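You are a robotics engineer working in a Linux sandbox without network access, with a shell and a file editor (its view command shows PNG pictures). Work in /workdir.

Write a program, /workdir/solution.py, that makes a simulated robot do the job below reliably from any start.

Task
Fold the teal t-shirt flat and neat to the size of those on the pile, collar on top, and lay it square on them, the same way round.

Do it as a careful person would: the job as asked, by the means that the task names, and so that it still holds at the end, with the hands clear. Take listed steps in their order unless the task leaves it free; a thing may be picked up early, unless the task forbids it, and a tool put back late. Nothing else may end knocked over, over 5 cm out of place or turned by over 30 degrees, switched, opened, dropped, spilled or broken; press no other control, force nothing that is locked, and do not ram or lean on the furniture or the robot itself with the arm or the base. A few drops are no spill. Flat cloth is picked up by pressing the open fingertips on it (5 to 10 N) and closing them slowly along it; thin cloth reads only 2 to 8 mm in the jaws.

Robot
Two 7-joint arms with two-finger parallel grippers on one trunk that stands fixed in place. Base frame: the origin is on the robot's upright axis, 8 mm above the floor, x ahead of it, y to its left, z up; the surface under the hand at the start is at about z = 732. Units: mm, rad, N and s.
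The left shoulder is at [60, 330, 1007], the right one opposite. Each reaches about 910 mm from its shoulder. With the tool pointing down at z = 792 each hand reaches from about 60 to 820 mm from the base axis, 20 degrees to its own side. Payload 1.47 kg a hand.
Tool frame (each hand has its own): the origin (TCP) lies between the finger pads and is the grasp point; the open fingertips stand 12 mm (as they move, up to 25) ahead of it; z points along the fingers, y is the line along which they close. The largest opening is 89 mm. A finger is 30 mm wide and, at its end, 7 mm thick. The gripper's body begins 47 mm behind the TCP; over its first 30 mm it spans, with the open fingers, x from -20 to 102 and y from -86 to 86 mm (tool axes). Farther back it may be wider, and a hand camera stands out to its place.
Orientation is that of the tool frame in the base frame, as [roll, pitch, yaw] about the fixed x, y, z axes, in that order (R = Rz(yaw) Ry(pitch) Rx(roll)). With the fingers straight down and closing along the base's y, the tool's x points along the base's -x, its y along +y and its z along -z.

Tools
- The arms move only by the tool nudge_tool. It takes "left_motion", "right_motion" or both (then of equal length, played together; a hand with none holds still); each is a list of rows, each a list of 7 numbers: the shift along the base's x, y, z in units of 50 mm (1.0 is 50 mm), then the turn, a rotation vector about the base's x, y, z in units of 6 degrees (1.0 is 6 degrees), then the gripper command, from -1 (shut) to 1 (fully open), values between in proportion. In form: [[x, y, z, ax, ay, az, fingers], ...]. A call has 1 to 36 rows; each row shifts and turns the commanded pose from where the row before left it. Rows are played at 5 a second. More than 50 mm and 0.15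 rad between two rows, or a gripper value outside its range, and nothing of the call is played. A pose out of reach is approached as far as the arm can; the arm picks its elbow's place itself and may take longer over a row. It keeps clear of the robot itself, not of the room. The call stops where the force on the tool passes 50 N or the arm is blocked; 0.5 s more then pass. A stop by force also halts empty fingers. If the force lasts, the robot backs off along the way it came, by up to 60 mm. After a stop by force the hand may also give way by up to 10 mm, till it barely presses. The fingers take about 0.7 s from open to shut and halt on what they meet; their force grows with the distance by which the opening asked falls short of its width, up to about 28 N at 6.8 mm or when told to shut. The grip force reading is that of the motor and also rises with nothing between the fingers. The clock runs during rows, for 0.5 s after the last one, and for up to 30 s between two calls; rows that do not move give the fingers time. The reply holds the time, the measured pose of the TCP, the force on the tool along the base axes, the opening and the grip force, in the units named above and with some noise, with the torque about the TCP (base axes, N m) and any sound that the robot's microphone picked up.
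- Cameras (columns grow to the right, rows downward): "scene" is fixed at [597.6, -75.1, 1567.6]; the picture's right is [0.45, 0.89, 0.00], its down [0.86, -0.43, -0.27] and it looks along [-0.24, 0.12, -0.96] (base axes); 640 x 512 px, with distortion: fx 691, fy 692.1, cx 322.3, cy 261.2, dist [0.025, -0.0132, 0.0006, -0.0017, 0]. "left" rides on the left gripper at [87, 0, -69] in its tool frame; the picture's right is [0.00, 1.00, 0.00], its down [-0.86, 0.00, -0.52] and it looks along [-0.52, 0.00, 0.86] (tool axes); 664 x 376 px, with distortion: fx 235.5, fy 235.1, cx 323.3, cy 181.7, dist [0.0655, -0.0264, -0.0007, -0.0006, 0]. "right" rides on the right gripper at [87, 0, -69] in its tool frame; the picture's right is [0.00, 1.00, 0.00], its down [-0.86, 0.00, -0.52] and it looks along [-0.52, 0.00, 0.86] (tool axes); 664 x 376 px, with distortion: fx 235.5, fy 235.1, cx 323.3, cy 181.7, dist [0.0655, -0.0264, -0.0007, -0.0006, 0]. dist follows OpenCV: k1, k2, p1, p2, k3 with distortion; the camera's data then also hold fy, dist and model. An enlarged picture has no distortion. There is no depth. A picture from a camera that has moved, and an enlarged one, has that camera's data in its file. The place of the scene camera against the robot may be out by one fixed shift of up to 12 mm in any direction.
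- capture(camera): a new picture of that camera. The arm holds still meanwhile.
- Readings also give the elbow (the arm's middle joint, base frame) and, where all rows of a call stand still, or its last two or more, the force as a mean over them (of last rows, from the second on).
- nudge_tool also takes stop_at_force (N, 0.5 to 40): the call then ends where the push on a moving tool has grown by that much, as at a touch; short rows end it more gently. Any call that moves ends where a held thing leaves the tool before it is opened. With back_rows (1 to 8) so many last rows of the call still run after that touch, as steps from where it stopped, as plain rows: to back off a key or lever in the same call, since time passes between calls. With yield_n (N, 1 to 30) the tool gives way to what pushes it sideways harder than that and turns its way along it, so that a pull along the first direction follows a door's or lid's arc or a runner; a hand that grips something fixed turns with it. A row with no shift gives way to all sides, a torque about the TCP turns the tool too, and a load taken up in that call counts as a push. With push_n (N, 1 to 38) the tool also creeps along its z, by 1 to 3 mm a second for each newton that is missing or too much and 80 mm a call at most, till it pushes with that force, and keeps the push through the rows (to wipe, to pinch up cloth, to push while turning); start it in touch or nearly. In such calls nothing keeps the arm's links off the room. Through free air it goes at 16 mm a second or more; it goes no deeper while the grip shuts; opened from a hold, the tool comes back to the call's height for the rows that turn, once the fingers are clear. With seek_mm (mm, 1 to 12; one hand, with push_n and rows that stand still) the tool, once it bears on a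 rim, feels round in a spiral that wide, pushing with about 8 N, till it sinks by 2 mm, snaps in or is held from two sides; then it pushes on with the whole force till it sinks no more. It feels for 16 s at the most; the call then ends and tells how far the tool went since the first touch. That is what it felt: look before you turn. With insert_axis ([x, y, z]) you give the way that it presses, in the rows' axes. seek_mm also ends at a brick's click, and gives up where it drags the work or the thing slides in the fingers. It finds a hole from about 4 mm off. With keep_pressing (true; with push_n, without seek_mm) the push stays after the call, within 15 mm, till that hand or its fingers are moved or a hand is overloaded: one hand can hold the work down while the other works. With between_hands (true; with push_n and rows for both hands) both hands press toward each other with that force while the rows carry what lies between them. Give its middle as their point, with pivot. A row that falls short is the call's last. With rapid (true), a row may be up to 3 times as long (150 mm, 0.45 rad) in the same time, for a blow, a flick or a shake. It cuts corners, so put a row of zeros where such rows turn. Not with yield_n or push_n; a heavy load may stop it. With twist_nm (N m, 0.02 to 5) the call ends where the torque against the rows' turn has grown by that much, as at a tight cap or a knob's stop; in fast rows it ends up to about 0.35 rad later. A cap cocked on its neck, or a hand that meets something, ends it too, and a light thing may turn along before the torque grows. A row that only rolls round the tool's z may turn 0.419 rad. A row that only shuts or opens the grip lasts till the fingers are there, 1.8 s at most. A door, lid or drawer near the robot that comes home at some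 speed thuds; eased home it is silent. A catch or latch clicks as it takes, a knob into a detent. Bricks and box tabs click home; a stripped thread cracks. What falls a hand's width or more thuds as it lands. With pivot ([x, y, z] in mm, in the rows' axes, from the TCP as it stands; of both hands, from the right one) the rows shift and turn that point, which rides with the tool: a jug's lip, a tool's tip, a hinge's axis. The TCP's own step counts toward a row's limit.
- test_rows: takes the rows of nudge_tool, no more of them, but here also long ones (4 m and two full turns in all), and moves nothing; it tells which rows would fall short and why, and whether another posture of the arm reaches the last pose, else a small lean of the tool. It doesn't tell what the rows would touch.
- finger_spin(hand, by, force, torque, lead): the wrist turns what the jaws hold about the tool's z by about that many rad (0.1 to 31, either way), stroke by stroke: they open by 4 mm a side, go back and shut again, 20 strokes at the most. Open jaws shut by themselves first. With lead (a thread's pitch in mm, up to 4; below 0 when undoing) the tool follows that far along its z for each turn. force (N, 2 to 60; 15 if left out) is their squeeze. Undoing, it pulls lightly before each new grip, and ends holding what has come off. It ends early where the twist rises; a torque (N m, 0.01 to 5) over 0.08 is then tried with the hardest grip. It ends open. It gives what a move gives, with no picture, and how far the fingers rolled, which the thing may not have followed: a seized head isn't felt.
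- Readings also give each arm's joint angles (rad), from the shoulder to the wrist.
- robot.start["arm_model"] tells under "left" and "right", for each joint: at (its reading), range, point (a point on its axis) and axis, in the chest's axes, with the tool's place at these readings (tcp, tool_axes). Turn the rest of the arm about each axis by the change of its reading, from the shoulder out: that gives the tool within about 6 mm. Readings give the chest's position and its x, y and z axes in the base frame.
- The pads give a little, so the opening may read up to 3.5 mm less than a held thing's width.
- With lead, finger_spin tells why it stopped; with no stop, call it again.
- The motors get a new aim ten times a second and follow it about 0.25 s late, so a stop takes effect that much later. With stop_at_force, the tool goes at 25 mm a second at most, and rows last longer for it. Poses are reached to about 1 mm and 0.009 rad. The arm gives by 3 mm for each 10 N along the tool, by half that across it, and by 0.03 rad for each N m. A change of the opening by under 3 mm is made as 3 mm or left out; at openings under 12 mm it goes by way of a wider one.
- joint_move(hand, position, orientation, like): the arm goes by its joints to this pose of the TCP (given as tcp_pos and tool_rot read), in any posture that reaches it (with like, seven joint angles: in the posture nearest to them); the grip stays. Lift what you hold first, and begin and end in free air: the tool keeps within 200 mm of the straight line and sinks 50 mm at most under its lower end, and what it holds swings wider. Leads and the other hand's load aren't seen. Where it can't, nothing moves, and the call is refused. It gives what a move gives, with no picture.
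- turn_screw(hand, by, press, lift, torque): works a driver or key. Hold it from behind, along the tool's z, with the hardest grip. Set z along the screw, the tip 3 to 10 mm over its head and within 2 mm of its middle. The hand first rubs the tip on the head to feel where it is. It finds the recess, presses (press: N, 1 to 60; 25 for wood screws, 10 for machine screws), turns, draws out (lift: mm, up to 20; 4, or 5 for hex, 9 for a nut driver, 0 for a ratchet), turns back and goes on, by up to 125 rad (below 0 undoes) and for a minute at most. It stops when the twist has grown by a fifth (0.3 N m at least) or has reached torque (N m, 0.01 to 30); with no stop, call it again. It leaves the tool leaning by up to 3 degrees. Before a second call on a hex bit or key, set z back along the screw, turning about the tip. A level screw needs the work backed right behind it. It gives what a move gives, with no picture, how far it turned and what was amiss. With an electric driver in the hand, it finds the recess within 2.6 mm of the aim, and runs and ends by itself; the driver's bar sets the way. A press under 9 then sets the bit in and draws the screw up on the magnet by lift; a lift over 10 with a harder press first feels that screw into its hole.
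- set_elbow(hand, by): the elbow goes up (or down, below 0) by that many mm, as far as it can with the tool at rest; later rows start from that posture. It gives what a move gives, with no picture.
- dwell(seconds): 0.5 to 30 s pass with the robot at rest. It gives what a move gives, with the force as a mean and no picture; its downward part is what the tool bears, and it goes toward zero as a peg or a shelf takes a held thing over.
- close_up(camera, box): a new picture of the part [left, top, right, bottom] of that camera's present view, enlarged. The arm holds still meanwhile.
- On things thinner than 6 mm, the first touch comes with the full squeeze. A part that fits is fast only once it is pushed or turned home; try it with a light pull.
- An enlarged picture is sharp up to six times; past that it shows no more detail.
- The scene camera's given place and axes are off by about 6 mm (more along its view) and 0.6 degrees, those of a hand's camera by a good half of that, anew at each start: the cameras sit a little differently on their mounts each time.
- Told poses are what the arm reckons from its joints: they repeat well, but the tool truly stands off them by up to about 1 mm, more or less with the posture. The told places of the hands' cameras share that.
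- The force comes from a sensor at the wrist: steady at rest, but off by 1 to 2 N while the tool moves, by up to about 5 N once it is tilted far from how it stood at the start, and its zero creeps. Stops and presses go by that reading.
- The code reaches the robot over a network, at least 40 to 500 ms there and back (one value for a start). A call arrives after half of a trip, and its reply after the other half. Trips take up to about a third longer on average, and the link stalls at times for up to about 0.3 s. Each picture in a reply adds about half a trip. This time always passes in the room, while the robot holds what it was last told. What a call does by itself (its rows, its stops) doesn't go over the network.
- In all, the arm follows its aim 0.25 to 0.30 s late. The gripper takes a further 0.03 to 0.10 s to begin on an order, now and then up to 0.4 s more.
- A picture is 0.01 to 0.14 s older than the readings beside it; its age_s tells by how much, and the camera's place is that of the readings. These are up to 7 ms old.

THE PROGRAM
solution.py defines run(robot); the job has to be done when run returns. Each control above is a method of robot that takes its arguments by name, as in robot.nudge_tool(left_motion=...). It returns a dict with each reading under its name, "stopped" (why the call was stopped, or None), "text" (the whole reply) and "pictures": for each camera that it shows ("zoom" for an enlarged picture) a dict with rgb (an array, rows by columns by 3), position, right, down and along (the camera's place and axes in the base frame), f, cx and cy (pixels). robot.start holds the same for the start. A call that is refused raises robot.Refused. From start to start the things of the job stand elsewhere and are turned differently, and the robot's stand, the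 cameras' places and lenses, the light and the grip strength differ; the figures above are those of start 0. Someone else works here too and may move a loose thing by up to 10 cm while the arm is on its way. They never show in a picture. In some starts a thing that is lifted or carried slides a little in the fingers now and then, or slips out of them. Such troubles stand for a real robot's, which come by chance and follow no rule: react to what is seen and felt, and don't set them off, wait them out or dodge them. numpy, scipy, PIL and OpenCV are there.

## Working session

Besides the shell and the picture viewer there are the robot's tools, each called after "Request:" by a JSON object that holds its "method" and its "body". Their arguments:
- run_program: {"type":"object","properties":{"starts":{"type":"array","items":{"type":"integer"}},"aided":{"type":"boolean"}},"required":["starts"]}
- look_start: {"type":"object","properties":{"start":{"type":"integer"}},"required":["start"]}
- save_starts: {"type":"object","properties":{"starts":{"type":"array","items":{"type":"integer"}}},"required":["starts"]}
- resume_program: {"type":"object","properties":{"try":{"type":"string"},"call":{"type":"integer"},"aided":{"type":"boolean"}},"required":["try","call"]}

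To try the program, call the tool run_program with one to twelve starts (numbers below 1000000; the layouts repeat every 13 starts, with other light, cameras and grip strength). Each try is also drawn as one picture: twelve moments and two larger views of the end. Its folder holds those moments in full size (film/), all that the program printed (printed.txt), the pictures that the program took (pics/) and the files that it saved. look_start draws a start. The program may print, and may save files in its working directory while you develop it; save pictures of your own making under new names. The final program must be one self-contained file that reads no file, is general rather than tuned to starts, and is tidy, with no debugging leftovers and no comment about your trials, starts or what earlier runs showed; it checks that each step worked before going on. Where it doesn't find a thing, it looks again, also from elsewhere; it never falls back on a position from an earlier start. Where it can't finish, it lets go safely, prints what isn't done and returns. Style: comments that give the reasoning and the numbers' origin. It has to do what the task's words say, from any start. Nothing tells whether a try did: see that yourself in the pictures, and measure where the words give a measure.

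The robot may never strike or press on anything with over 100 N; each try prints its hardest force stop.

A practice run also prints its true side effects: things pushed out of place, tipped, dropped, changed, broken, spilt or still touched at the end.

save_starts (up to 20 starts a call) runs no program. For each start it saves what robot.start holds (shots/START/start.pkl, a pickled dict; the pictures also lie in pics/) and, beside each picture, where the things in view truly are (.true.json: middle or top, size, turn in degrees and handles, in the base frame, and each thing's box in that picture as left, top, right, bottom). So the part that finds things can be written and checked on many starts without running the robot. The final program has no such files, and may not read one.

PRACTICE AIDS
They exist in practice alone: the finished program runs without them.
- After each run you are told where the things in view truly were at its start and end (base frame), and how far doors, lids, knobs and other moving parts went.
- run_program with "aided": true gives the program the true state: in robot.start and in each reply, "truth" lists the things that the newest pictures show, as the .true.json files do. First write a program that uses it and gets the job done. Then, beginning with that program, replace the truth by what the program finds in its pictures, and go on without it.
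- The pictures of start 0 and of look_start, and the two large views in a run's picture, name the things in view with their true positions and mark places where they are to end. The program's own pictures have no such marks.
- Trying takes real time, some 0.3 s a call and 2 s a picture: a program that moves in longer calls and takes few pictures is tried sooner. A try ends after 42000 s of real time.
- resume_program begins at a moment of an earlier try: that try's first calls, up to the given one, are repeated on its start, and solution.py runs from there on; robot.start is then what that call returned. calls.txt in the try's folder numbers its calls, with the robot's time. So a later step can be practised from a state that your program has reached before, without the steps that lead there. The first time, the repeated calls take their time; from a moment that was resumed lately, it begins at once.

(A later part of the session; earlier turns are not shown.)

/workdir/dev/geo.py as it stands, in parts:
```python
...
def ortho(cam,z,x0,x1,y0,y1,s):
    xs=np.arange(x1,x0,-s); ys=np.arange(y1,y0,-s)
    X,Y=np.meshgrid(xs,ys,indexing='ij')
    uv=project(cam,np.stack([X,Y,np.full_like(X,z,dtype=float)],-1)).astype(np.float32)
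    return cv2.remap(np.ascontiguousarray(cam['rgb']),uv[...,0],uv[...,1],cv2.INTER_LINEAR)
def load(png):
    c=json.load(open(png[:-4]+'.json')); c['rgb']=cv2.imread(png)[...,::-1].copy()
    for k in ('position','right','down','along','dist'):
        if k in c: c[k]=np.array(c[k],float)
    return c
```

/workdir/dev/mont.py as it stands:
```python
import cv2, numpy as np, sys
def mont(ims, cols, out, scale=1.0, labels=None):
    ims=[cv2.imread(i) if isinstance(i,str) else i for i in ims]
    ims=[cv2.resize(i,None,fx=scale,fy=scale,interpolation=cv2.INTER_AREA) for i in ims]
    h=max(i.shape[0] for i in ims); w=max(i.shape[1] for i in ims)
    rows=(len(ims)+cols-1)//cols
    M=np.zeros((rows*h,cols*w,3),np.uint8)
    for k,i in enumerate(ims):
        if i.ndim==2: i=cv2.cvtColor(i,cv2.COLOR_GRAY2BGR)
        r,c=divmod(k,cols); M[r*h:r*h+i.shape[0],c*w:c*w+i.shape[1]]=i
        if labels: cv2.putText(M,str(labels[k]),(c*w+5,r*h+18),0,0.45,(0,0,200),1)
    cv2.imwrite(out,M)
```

Request:
{"method": "run_program", "body": {"starts": [0,1,3,4,5,6,7,8,9,10,11,13], "aided": true}}

```text
start 0: the program ran to its end; ended at 135 s after 63 calls; force stops 0; side effects: none; picture: runs/005_start0/film.png
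truly, at the start (base frame, mm): teal t-shirt middle [540.0, 31.0, 758.0], its own corners (two of the hem, then the upper outer ends) [[553.0, 16.0, 734.0], [552.0, 83.0, 734.0], [550.0, 125.0, 738.0], [562.0, -66.0, 733.0]], the middle of its top edge [597.0, 131.0, 734.0], 24% lying open; folded orange t-shirt middle [463.0, -245.0, 764.0], turned -102.0 degrees; folded white t-shirt middle [472.0, -248.0, 742.0], turned -104.0 degrees
truly, at the end (base frame, mm): teal t-shirt middle [838.0, 102.0, 755.0], its own corners (two of the hem, then the upper outer ends) [[768.0, 46.0, 742.0], [809.0, -109.0, 744.0], [810.0, 232.0, 782.0], [797.0, 210.0, 755.0]], the middle of its top edge [822.0, 223.0, 734.0], 21% lying open; folded orange t-shirt middle [463.0, -245.0, 764.0], turned -102.0 degrees; folded white t-shirt middle [472.0, -248.0, 742.0], turned -104.0 degrees

start 1: the program ran to its end; ended at 122 s after 63 calls; force stops 0; side effects: none; picture: runs/005_start1/film.png
truly, at the start (base frame, mm): teal t-shirt middle [583.0, -67.0, 766.0], its own corners (two of the hem, then the upper outer ends) [[602.0, -67.0, 742.0], [549.0, -26.0, 742.0], [516.0, 0.0, 746.0], [671.0, -112.0, 741.0]], the middle of its top edge [541.0, 40.0, 742.0], 24% lying open; folded orange t-shirt middle [546.0, -301.0, 772.0], turned -60.0 degrees; folded white t-shirt middle [552.0, -295.0, 751.0], turned -62.0 degrees
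truly, at the end (base frame, mm): teal t-shirt middle [724.0, 91.0, 756.0], its own corners (two of the hem, then the upper outer ends) [[525.0, 20.0, 753.0], [642.0, 104.0, 742.0], [672.0, 138.0, 761.0], [792.0, -4.0, 770.0]], the middle of its top edge [720.0, 121.0, 764.0], 38% lying open; folded orange t-shirt middle [546.0, -301.0, 772.0], turned -60.0 degrees

start 3: the program ran to its end; ended at 119 s after 61 calls; force stops 0; side effects: none; picture: runs/005_start3/film.png
truly, at the start (base frame, mm): teal t-shirt middle [378.0, -57.0, 769.0], its own corners (two of the hem, then the upper outer ends) [[396.0, -63.0, 745.0], [360.0, -7.0, 745.0], [337.0, 29.0, 749.0], [446.0, -128.0, 744.0]], the middle of its top edge [374.0, 58.0, 745.0], 24% lying open; folded orange t-shirt middle [446.0, -394.0, 775.0], turned -98.0 degrees; folded white t-shirt middle [456.0, -397.0, 753.0], turned -101.0 degrees
truly, at the end (base frame, mm): teal t-shirt middle [568.0, -15.0, 749.0], its own corners (two of the hem, then the upper outer ends) [[700.0, -130.0, 774.0], [702.0, 96.0, 771.0], [454.0, 216.0, 748.0], [451.0, -214.0, 755.0]], the middle of its top edge [384.0, -20.0, 758.0], 82% lying open; folded orange t-shirt middle [446.0, -394.0, 775.0], turned -98.0 degrees

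start 4: the program ran to its end; ended at 155 s after 62 calls; force stops 0; side effects: none; picture: runs/005_start4/film.png
truly, at the start (base frame, mm): teal t-shirt middle [581.0, 59.0, 761.0], its own corners (two of the hem, then the upper outer ends) [[600.0, 58.0, 737.0], [549.0, 102.0, 737.0], [517.0, 129.0, 741.0], [667.0, 10.0, 737.0]], the middle of its top edge [544.0, 168.0, 737.0], 24% lying open; folded orange t-shirt middle [639.0, -298.0, 767.0], turned -101.0 degrees
truly, at the end (base frame, mm): teal t-shirt middle [825.0, 141.0, 753.0], its own corners (two of the hem, then the upper outer ends) [[788.0, -33.0, 773.0], [779.0, 34.0, 742.0], [776.0, 244.0, 750.0], [798.0, 207.0, 773.0]], the middle of its top edge [711.0, 204.0, 738.0], 26% lying open; folded orange t-shirt middle [639.0, -298.0, 767.0], turned -101.0 degrees

start 5: the program ran to its end; ended at 112 s after 55 calls; force stops 0; side effects: none; picture: runs/005_start5/film.png
truly, at the start (base frame, mm): teal t-shirt middle [573.0, -106.0, 757.0], its own corners (two of the hem, then the upper outer ends) [[589.0, -116.0, 732.0], [568.0, -53.0, 732.0], [554.0, -13.0, 736.0], [622.0, -192.0, 732.0]], the middle of its top edge [597.0, 6.0, 733.0], 24% lying open; folded orange t-shirt middle [534.0, -350.0, 762.0], turned -83.0 degrees; folded white t-shirt middle [545.0, -343.0, 741.0], turned -85.0 degrees
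truly, at the end (base frame, mm): teal t-shirt middle [677.0, 20.0, 740.0], its own corners (two of the hem, then the upper outer ends) [[805.0, 123.0, 756.0], [795.0, -75.0, 785.0], [616.0, -6.0, 732.0], [545.0, 209.0, 741.0]], the middle of its top edge [488.0, -25.0, 733.0], 61% lying open; folded orange t-shirt middle [534.0, -350.0, 762.0], turned -83.0 degrees

start 6: the program ran to its end; ended at 82 s after 37 calls; force stops 0; side effects: child tee is still touched; picture: runs/005_start6/film.png
truly, at the start (base frame, mm): teal t-shirt middle [510.0, -10.0, 762.0], its own corners (two of the hem, then the upper outer ends) [[528.0, -14.0, 737.0], [487.0, 38.0, 737.0], [460.0, 71.0, 741.0], [585.0, -74.0, 737.0]], the middle of its top edge [494.0, 104.0, 737.0], 24% lying open; folded orange t-shirt middle [471.0, -217.0, 767.0], turned -106.0 degrees; folded white t-shirt middle [480.0, -214.0, 746.0], turned -108.0 degrees
truly, at the end (base frame, mm): teal t-shirt middle [631.0, -170.0, 760.0], its own corners (two of the hem, then the upper outer ends) [[639.0, -290.0, 738.0], [625.0, -255.0, 752.0], [501.0, -151.0, 786.0], [625.0, -11.0, 786.0]], the middle of its top edge [494.0, -128.0, 767.0], 34% lying open; folded white t-shirt middle [481.0, -221.0, 746.0], turned -108.0 degrees; folded orange t-shirt middle [471.0, -225.0, 767.0], turned -105.0 degrees
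Setback('stopped in row 20 (left hand): the held thing left the tool; the commanded pose is now the measured one')

start 7: the program ran to its end; ended at 125 s after 61 calls; force stops 0; side effects: none; picture: runs/005_start7/film.png
truly, at the start (base frame, mm): teal t-shirt middle [517.0, -64.0, 771.0], its own corners (two of the hem, then the upper outer ends) [[534.0, -74.0, 747.0], [510.0, -11.0, 747.0], [495.0, 28.0, 751.0], [570.0, -148.0, 746.0]], the middle of its top edge [537.0, 49.0, 747.0], 24% lying open; folded orange t-shirt middle [613.0, -346.0, 777.0], turned -68.0 degrees; folded white t-shirt middle [621.0, -339.0, 756.0], turned -70.0 degrees
truly, at the end (base frame, mm): teal t-shirt middle [670.0, 10.0, 751.0], its own corners (two of the hem, then the upper outer ends) [[792.0, -116.0, 758.0], [800.0, 142.0, 765.0], [533.0, 141.0, 759.0], [569.0, -205.0, 751.0]], the middle of its top edge [490.0, 5.0, 752.0], 79% lying open; folded orange t-shirt middle [613.0, -346.0, 777.0], turned -68.0 degrees

start 8: the program ran to its end; ended at 64 s after 27 calls; force stops 0; side effects: none; picture: runs/005_start8/film.png
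truly, at the start (base frame, mm): teal t-shirt middle [640.0, 20.0, 759.0], its own corners (two of the hem, then the upper outer ends) [[655.0, 9.0, 735.0], [638.0, 73.0, 735.0], [626.0, 114.0, 739.0], [684.0, -69.0, 735.0]], the middle of its top edge [670.0, 131.0, 735.0], 24% lying open; folded orange t-shirt middle [712.0, -269.0, 765.0], turned -72.0 degrees; folded white t-shirt middle [721.0, -257.0, 744.0], turned -75.0 degrees
truly, at the end (base frame, mm): teal t-shirt middle [859.0, 113.0, 746.0], its own corners (two of the hem, then the upper outer ends) [[873.0, -128.0, 748.0], [720.0, -24.0, 745.0], [783.0, 256.0, 735.0], [751.0, 141.0, 735.0]], the middle of its top edge [919.0, 275.0, 740.0], 45% lying open; folded orange t-shirt middle [712.0, -269.0, 765.0], turned -72.0 degrees
Setback('out of reach')

start 9: the program ran to its end; ended at 124 s after 61 calls; force stops 0; side effects: none; picture: runs/005_start9/film.png
truly, at the start (base frame, mm): teal t-shirt middle [586.0, 18.0, 761.0], its own corners (two of the hem, then the upper outer ends) [[605.0, 16.0, 736.0], [557.0, 63.0, 736.0], [527.0, 92.0, 740.0], [669.0, -36.0, 736.0]], the middle of its top edge [556.0, 129.0, 736.0], 24% lying open; folded orange t-shirt middle [541.0, -379.0, 766.0], turned -70.0 degrees; folded white t-shirt middle [549.0, -371.0, 745.0], turned -73.0 degrees
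truly, at the end (base frame, mm): teal t-shirt middle [624.0, -29.0, 741.0], its own corners (two of the hem, then the upper outer ends) [[744.0, -155.0, 756.0], [755.0, 116.0, 759.0], [487.0, 118.0, 759.0], [554.0, -233.0, 745.0]], the middle of its top edge [444.0, -26.0, 737.0], 78% lying open; folded orange t-shirt middle [541.0, -379.0, 766.0], turned -70.0 degrees

start 10: the program ran to its end; ended at 115 s after 61 calls; force stops 0; side effects: none; picture: runs/005_start10/film.png
truly, at the start (base frame, mm): teal t-shirt middle [645.0, -219.0, 758.0], its own corners (two of the hem, then the upper outer ends) [[661.0, -230.0, 734.0], [642.0, -166.0, 734.0], [629.0, -126.0, 738.0], [692.0, -306.0, 734.0]], the middle of its top edge [672.0, -108.0, 734.0], 24% lying open; folded orange t-shirt middle [629.0, -524.0, 764.0], turned -97.0 degrees; folded white t-shirt middle [639.0, -523.0, 743.0], turned -100.0 degrees
truly, at the end (base frame, mm): teal t-shirt middle [740.0, -51.0, 739.0], its own corners (two of the hem, then the upper outer ends) [[869.0, -153.0, 763.0], [884.0, 96.0, 759.0], [613.0, 146.0, 738.0], [638.0, -257.0, 741.0]], the middle of its top edge [555.0, -61.0, 734.0], 80% lying open

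start 11: the program ran to its end; ended at 114 s after 41 calls; force stops 1, the hardest at 79 N; side effects: child tee is still touched; picture: runs/005_start11/film.png
truly, at the start (base frame, mm): teal t-shirt middle [516.0, 141.0, 769.0], its own corners (two of the hem, then the upper outer ends) [[535.0, 140.0, 745.0], [486.0, 186.0, 745.0], [455.0, 214.0, 749.0], [599.0, 89.0, 744.0]], the middle of its top edge [484.0, 252.0, 745.0], 24% lying open; folded orange t-shirt middle [533.0, -142.0, 775.0], turned -79.0 degrees; folded white t-shirt middle [544.0, -131.0, 753.0], turned -81.0 degrees
truly, at the end (base frame, mm): teal t-shirt middle [679.0, -139.0, 769.0], its own corners (two of the hem, then the upper outer ends) [[695.0, -228.0, 745.0], [713.0, -187.0, 795.0], [559.0, -187.0, 785.0], [712.0, 56.0, 761.0]], the middle of its top edge [533.0, -52.0, 780.0], 46% lying open; folded orange t-shirt middle [529.0, -150.0, 775.0], turned -78.0 degrees; folded white t-shirt middle [544.0, -131.0, 753.0], turned -81.0 degrees
Setback('stopped in row 8 (right hand): the force on the tool passed its limit at 79 N (the readings are from after the stop); the commanded pose is now the measured one')

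start 13: the program ran to its end; ended at 111 s after 61 calls; force stops 0; side effects: none; picture: runs/005_start13/film.png
truly, at the start (base frame, mm): teal t-shirt middle [408.0, -256.0, 776.0], its own corners (two of the hem, then the upper outer ends) [[420.0, -271.0, 751.0], [419.0, -204.0, 751.0], [418.0, -162.0, 755.0], [429.0, -353.0, 751.0]], the middle of its top edge [464.0, -156.0, 751.0], 24% lying open; folded orange t-shirt middle [330.0, -532.0, 781.0], turned -102.0 degrees; folded white t-shirt middle [339.0, -535.0, 760.0], turned -104.0 degrees
truly, at the end (base frame, mm): teal t-shirt middle [598.0, 20.0, 759.0], its own corners (two of the hem, then the upper outer ends) [[728.0, -102.0, 777.0], [745.0, 113.0, 774.0], [477.0, 109.0, 779.0], [478.0, -150.0, 752.0]], the middle of its top edge [442.0, 51.0, 754.0], 67% lying open
```

```bash
cd /workdir; for d in runs/005_*; do echo $d $(grep variant $d/log.txt | cut -d']' -f2) $(grep -E "\] span" $d/log.txt | cut -d']' -f2) $(grep '^\[' $d/log.txt | tail -1 | cut -c1-20); done; cat > dev/sheet.py <<'E'
import sys,glob,re,os; sys.path.insert(0,'dev')
from mont import *
# sheet.py RUN pattern scale [starts] : one row per start
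run,pat,scale=sys.argv[1],sys.argv[2],float(sys.argv[3])
dirs=sorted(glob.glob(f'runs/{run}_*'),key=lambda d:int(re.findall(r'start(\d+)',d)[0]))
if len(sys.argv)>4 and sys.argv[4]!='-': dirs=[d for d in dirs if re.findall(r'start(\d+)',d)[0] in sys.argv[4].split(',')]
cols=int(sys.argv[5]) if len(sys.argv)>5 else 0
half=int(os.environ.get('HALF',170))
def crop(f):
    im=cv2.imread(f); b,g,r=cv2.split(im.astype(float)); m=((np.minimum(b,g)-r)/(np.maximum(b,g)+8)>0.3)&(g>50)
    c=np.argwhere(m); c=((np.percentile(c,1,0)+np.percentile(c,99,0))/2).astype(int) if len(c) else np.array(im.shape[:2])//2
    im=cv2.copyMakeBorder(im,half,half,half,half,0); return im[c[0]:c[0]+2*half,c[1]:c[1]+2*half]
rows=[[f for f in sorted(glob.glob(d+'/v*.jpg')) if re.search(pat,os.path.basename(f))] for d in dirs]
n=max(map(len,rows)); ims=[];lab=[]
for d,r in zip(dirs,rows):
    for k in range(len(r) if cols else n):
        ims.append(crop(r[k]) if k<len(r) else np.zeros((10,10,3),np.uint8)); lab.append(re.findall(r'start(\d+)',d)[0]+' '+os.path.basename(r[k])[1:-4] if k<len(r) else '')
mont(ims,cols or n,'view/o.png',scale,lab)
E
sed -i 's/0,0.6,(0,255,255),2/0,0.45,(0,0,200),1/' dev/mont.py; python3 dev/sheet.py 005 '_(trail|r\d|flat|last)' 0.62 - 8
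```

```text
runs/005_start0 variant 0 span 357.76 span 386.81 span 336.05 span 312.7 [ 1794 134.1 c63] tr
runs/005_start1 variant 0 span 345.23 span 297.1 span 317.91 span 225.66 [ 1731 121.3 c63] tr
runs/005_start10 variant 1 span 227.84 span 374.76 span 394.39 span 265.61 [ 1604 113.8 c57] tr
runs/005_start11 variant 0 span 345.86 span 393.25 [ 1683 113.6 c41] Tr
runs/005_start13 variant 1 span 244.07 span 383.43 span 349.48 span 236.24 [ 1450 109.9 c57] tr
runs/005_start3 variant 1 span 237.87 span 336.01 span 415.45 span 260.82 [ 1505 116.9 c57] tr
runs/005_start4 variant 0 span 359.77 span 312.5 span 378.7 span 260.1 [ 1882 153.9 c62] tr
runs/005_start5 variant 0 span 371.96 span 360.28 span 203.65 [ 1517 111.0 c51] tr
runs/005_start6 variant 0 span 314.99 span 369.86 [ 1227 81.7 c37] Tr
runs/005_start7 variant 1 span 232.51 span 344.38 span 376.47 span 262.84 [ 1609 121.8 c57] tr
runs/005_start8 variant 0 span 362.63 [ 740 62.8 c27] Tr
runs/005_start9 variant 1 span 238.65 span 367.93 span 380.31 span 269.24 [ 1693 122.5 c57] tr
```

View /workdir/view/o.png

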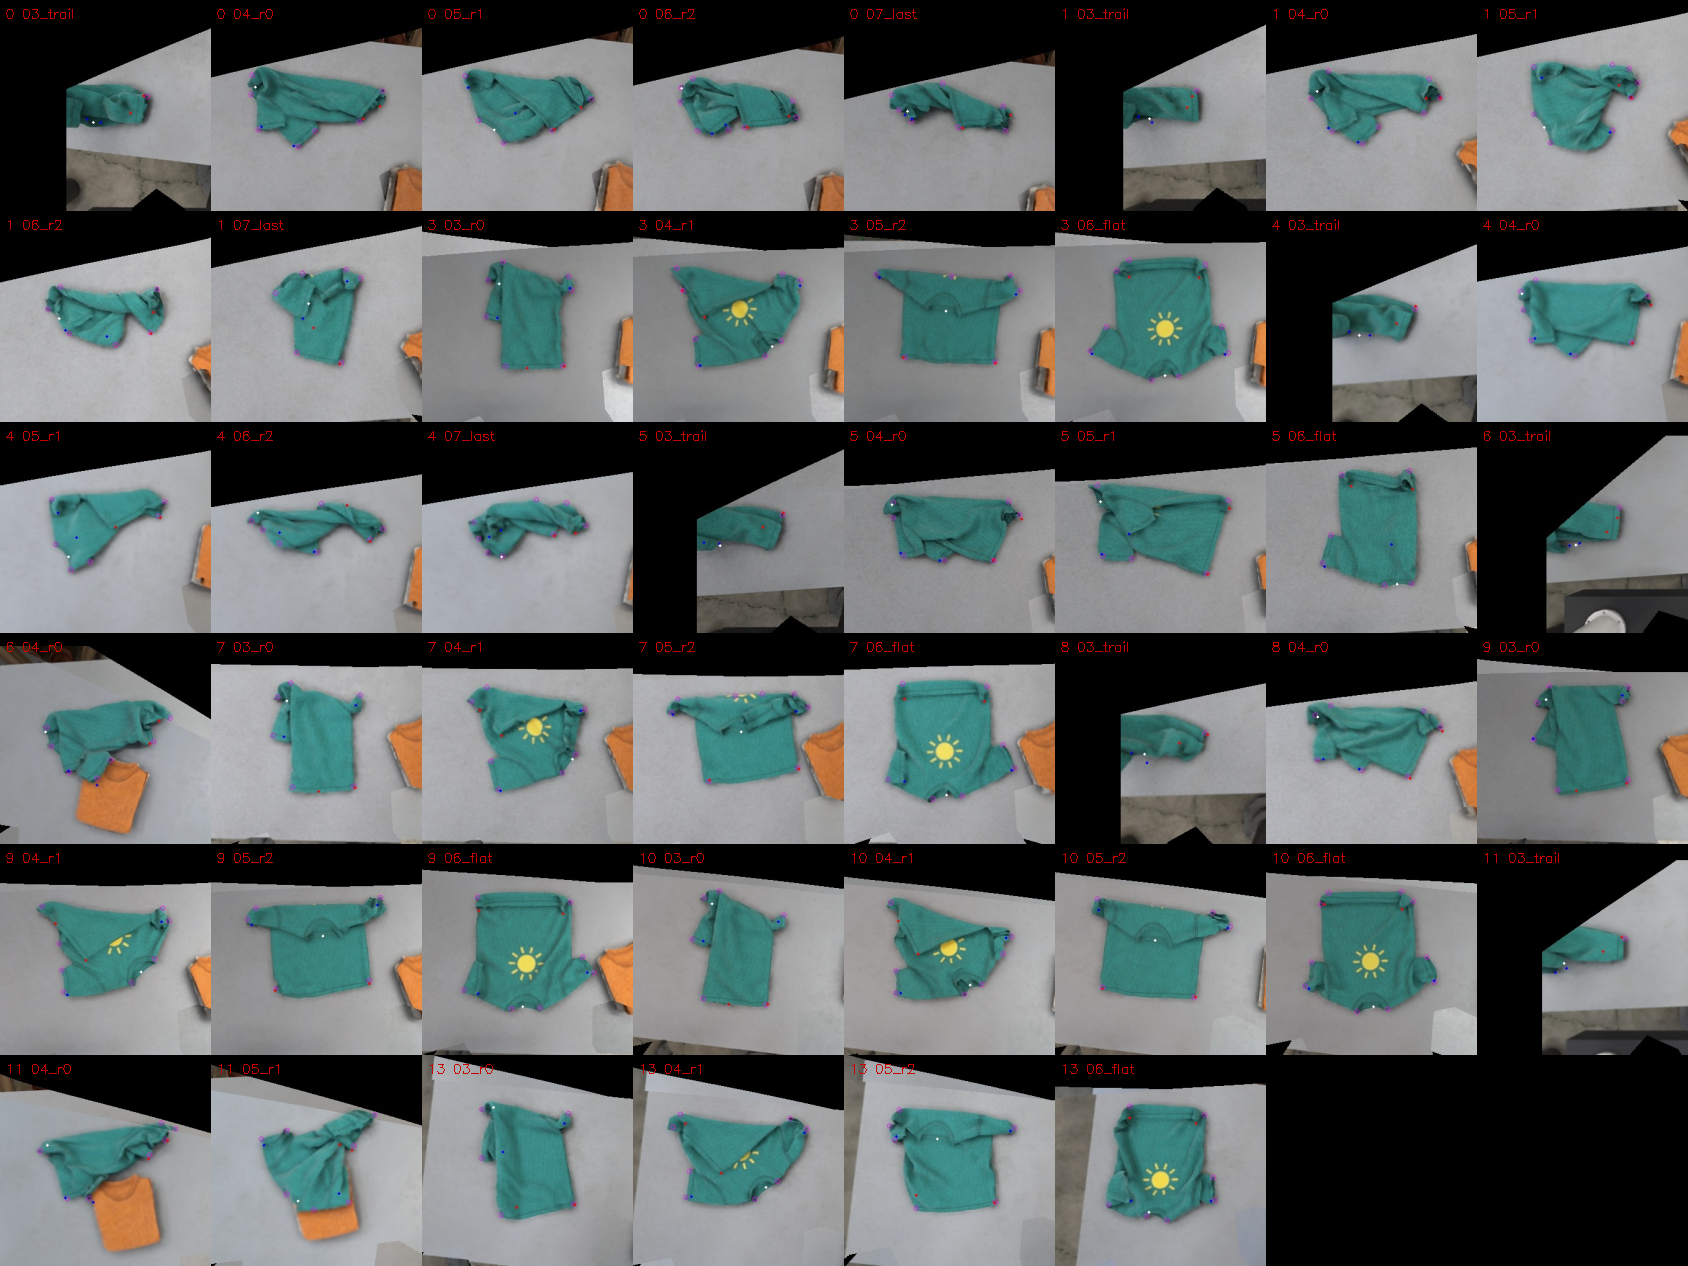

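```bash
cd /workdir; grep -v -E "truth|hang|every row" runs/005_start3/log.txt | cut -c1-150 | sed -n '1,8p;60,200p'; grep -E "truth (flat|r2)|hang" runs/005_start3/log.txt | tail -4 | cut -c1-20,150-420; echo; grep -v -E "truth|hang|every row" runs/005_start11/log.txt | cut -c1-250 | grep -E "^\[" | tail -14; grep -h -E "SHORT|would|refused" runs/005_start{0,1,3,4,5,6,7,8,9,10,13}/log.txt | cut -c1-230 | head -12
```

```text
[    0   0.0 c0] variant 1
[    3   3.7 c1]   jm left [ 0.4 -1.2  0.   2.5  0.3  1.1 -0.1]
[    5   6.9 c2]   jm right [-0.1 -1.2  0.   2.5  0.5  1.5 -0.3]
[    7   6.9 c4] heap [377, -57, 746] 3.29
[    9  10.2 c5]   l 7 [317, 203, 771] w 18.5 F [ 0.2 -0.3  0.3] q [ 0.3 -0.3  0.2  2.9  0.1  0.5 -0.1]
[   11  13.2 c6]   l 34 [318, 203, 744] w 18.5 F [-0.3 -0.4  0.4] q [ 0.3 -0.1  0.2  2.9  0.1  0.4 -0.1] SHORT [1, 0, 72] 0.01
[   11  13.2 c6] table 726.47 742.91
[   13  15.3 c7]   l 7 [288, 138, 1147] w 88.4 F [-0.8  0.9  0.4] q [ 0.4 -1.2  0.   2.5  0.4  1.2 -0.1]
[ 1215  93.9 c48]   l 5 [483, 110, 742] w 55.1 F [-0.1  0.2  1.1] q [-0.2  0.5  0.6  2.2 -0.5  0.6 -0.1]
[ 1215  93.9 c48]   r 5 [466, -151, 743] w 54.9 F [ 0.3 -0.3  1.9] q [-0.6  0.5  1.   2.3 -0.7  0.7  0. ]
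[ 1231  95.2 c49]   l 2 [483, 108, 742] w 55.1 F [-0.2 -0.9  2.1] q [-0.2  0.5  0.6  2.2 -0.5  0.6 -0.1]
[ 1289  99.0 c50]   r 6 [467, -150, 746] w 3.9 F [0.7 0.7 5.6] q [-0.6  0.5  1.   2.3 -0.7  0.7  0. ]
[ 1289  99.0 c50]   l 6 [485, 109, 745] w 4.4 F [0.6 0.  7.6] q [-0.2  0.5  0.6  2.2 -0.5  0.6 -0.1]
[ 1289  99.0 c50] lay 0.0 [717, -17] 90.0 [ 1. -0.] 260.39
[ 1343 102.2 c52]   l 11 [256, 111, 1201] w 4.4 F [ 0.7 -5.2 -0.4] q [-0.3 -0.7  0.6  1.7  0.4  2.   0.3]
[ 1343 102.2 c52]   r 11 [256, -145, 1203] w 3.9 F [ 0.   4.3 -0.6] q [-1.8  0.6  2.8  1.8 -0.2  1.9  1. ]
[ 1363 103.6 c53]   l 20 [254, 113, 1201] w 4.4 F [ 0.1 -6.  -0.3] q [-0.3 -0.7  0.6  1.7  0.4  2.   0.3] SHORT [-3, -121, -2] 0.02
[ 1363 103.6 c53]   r 20 [255, -148, 1204] w 3.9 F [-0.3  5.4 -0.3] q [-1.7  0.6  2.8  1.8 -0.2  2.   1. ] SHORT [-2, 119, 1] 0.02
[ 1363 103.6 c53] span 260.82
[ 1503 116.9 c55]   l 28 [415, 167, 1144] w 88.9 F [-0.9  0.8  0.5] q [-0.5 -0.9  0.4  2.3  0.9  1.3 -0.5]
[ 1503 116.9 c55]   r 28 [416, -195, 1143] w 88.9 F [-0.1 -0.9  1.1] q [-2.2  0.9  2.7  2.4 -0.3  1.   0.4]
[ 1505 116.9 c57] look flat 121308.0 True [([463.0, 221.0], 0.25), ([457.0, -225.0], 0.27), ([539.0, 169.0], 0.34), ([369.0, 23.0], 0.37), ([541.0, -2
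[ 1231  95.2 c49]   line, as far along as the tool got
[ 1363 103.6 c53]   line, as far along as the tool got
[ 1366 103.6 c54] ha-181.0, 879.0], [282.0, 155.0, 883.0]], 'top_z': 1226.0, 'own_corners': [[231.0, -148.0, 1220.0], [233.0, 110.0, 1214.0], [229.0, 141.0, 891.0], [266.0, -191.0, 897.0]], 'lies_open': 0.15, 'neck': [288.0, -15.0, 835.0]}
[ 1505 116.9 c57] tr3.0, 135.0, 751.0]], 'top_z': 783.0, 'own_corners': [[700.0, -130.0, 774.0], [702.0, 96.0, 771.0], [454.0, 216.0, 748.0], [451.0, -214.0, 755.0]], 'lies_open': 0.82, 'neck': [384.0, -20.0, 758.0]}

[ 1468  93.2 c32]   r 6 [786, -236, 755] w 7.9 F [-1.2  0.1  5.7] q [ 0.4  1.2 -0.6  0.9  0.7  1.1 -1. ]
[ 1468  93.2 c32] lay 1.77 [736, -73] 100.0 [0.98 0.17] 300.06
[ 1554  98.0 c34]   l 13 [297, 2, 1162] w 2.3 F [ 0.1 -0.6  0.2] q [-0.3 -0.3  0.9  1.6  0.3  1.8  0.9]
[ 1554  98.0 c34]   r 13 [347, -294, 1160] w 6.5 F [-0.2  0.2 -0.6] q [ 1.  -0.7 -0.5  1.9 -0.3  1.8  0.3]
[ 1594 101.2 c35]   l 19 [289, 48, 1163] w 3.2 F [ 0.9 -3.1 -0.1] q [-0.2 -0.5  0.7  1.7  0.3  1.8  0.7] SHORT [11, -63, -1] 0.01
[ 1594 101.2 c35]   r 19 [356, -340, 1161] w 6.8 F [-0.6  2.7 -0.6] q [ 0.9 -0.7 -0.5  1.9 -0.3  1.9  0.2] SHORT [-12, 62, -3] 0.01
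[ 1594 101.2 c35] span 393.25
[ 1672 109.2 c37]   l 28 [457, 82, 1141] w 88.7 F [ 0.8 -0.8 -0.5] q [-0.3 -0.6  0.5  2.2  0.9  1.1 -0.5]
[ 1672 109.2 c37]   r 28 [452, -273, 1149] w 88.7 F [ 0.1 -0.7 -0.4] q [ 0.8 -0.8 -0.5  2.2 -0.2  1.1  0.3]
[ 1674 109.2 c39] look r1 64500.0 True [([809.0, -302.0], 0.24), ([731.0, 64.0], 0.31), ([527.0, -218.0], 0.33), ([759.0, -18.0], 0.34), ([503.0, -104.0], 0.36), ([709.0, -234.0], 0.37), ([553.0, -16.0], 0.4)]
[ 1683 113.6 c41]   l 8 [726, 50, 788] w 54.7 F [ 0.1 -0.1 -0.4] q [-2.3 -1.3  2.2  0.9  0.8  1.2  1. ] SHORT [0, -2, 22] 0.01
[ 1683 113.6 c41]   r 8 [531, -157, 784] w 58.0 F [-2.4 -0.3  4.9] q [ 0.9  0.4 -0.6  2.1  0.3  0.7 -0. ] SHORT [2, 1, 21] 0.01
[ 1683 113.6 c41]    ! stops so far: 1, the hardest at 79 N / stopped in row 8 (right hand): the force on the tool passed its limit at 79 N (the readings are from after the stop); the commanded pose is now the measured one
[ 1683 113.6 c41] Traceback (most recent call last):
[   11  12.2 c6]   l 34 [485, 260, 733] w 17.1 F [0.1 0.2 0.4] q [ 0.1  0.3  0.1  2.4 -0.   0.5  0. ] SHORT [1, 0, 95] 0.01
[  549  45.7 c23]   l 20 [420, 330, 1152] w 4.3 F [-0.2 -3.3 -0.9] q [ 0.4 -0.3 -0.3  1.8 -0.1  1.7 -0.1] SHORT [-15, -79, -1] 0.01
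[  549  45.7 c23]   r 20 [360, -23, 1153] w 6.5 F [0.5 3.1 0. ] q [ 1.  -0.1 -0.2  1.6 -0.   1.7  1. ] SHORT [14, 79, 0] 0.01
[ 1006  74.8 c35]   l 20 [422, 345, 1151] w 4.7 F [-0.8 -3.1 -0.8] q [ 0.3 -0.3 -0.3  1.8 -0.1  1.7 -0.1] SHORT [-7, -30, -1] 0.01
[ 1006  74.8 c35]   r 20 [358, -37, 1150] w 6.5 F [0.3 3.  0.1] q [ 1.  -0.1 -0.2  1.6 -0.   1.7  1. ] SHORT [6, 32, -3] 0.01
[ 1385 101.1 c47]   l 20 [419, 319, 1152] w 4.0 F [-0.8 -3.1 -1. ] q [ 0.3 -0.3 -0.2  1.8 -0.1  1.7 -0.1] SHORT [-17, -89, -1] 0.0
[ 1385 101.1 c47]   r 20 [361, -12, 1150] w 8.4 F [0.7 2.9 0.1] q [ 1.3 -0.1 -0.4  1.5 -0.   1.7  1. ] SHORT [15, 89, -2] 0.01
[ 1520 113.5 c54]   l 5 [729, 179, 738] w 55.2 F [-0.5  0.3  1.7] q [ 0.2  1.  -0.   1.1  0.   1.   0.1] SHORT [ 1.48 -0.11 10.42] 0.01
[ 1719 126.4 c59]   l 20 [417, 307, 1151] w 7.8 F [-0.4 -3.  -0.8] q [ 0.2 -0.3 -0.1  1.8 -0.   1.7 -0.1] SHORT [-17, -93, -1] 0.01
[ 1719 126.4 c59]   r 20 [362, -1, 1152] w 8.1 F [ 0.6  2.7 -0.4] q [ 1.6 -0.  -0.7  1.5 -0.   1.7  1. ] SHORT [14, 92, -1] 0.0
[   11  12.7 c6]   l 34 [481, 171, 741] w 18.0 F [0.1 0.2 0.5] q [ 0.2  0.3  0.1  2.3 -0.1  0.5  0. ] SHORT [0, 0, 73] 0.0
[  315  34.9 c19]   r 5 [541, 288, 751] w 55.6 F [-0.7  0.1  1.6] q [ 0.7  1.2  0.2  1.   0.2  0.7 -1. ] SHORT [1.01 0.44 8.16] 0.01
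```

```bash
cd /workdir; python3 - <<'E'
import sys,glob; sys.path.insert(0,'dev')
from mont import *; from geo import *
ims=[]
for s,z,c in ((3,743,(560,0)),(10,732,(740,-50))):
    P=sorted(glob.glob(f'runs/005_start{s}/pics/*_left.png'))
    for p in (P[-3],P[-1]):
        ims.append(ortho(load(p),z+4,c[0]-270,c[0]+270,c[1]-270,c[1]+270,1.)[...,::-1].copy())
    ims.append(cv2.imread(sorted(glob.glob(f'runs/005_start{s}/film/*'))[-1])[:,50:590])
mont(ims,3,'view/o.png',1)
E
```

```text
(no output)
```

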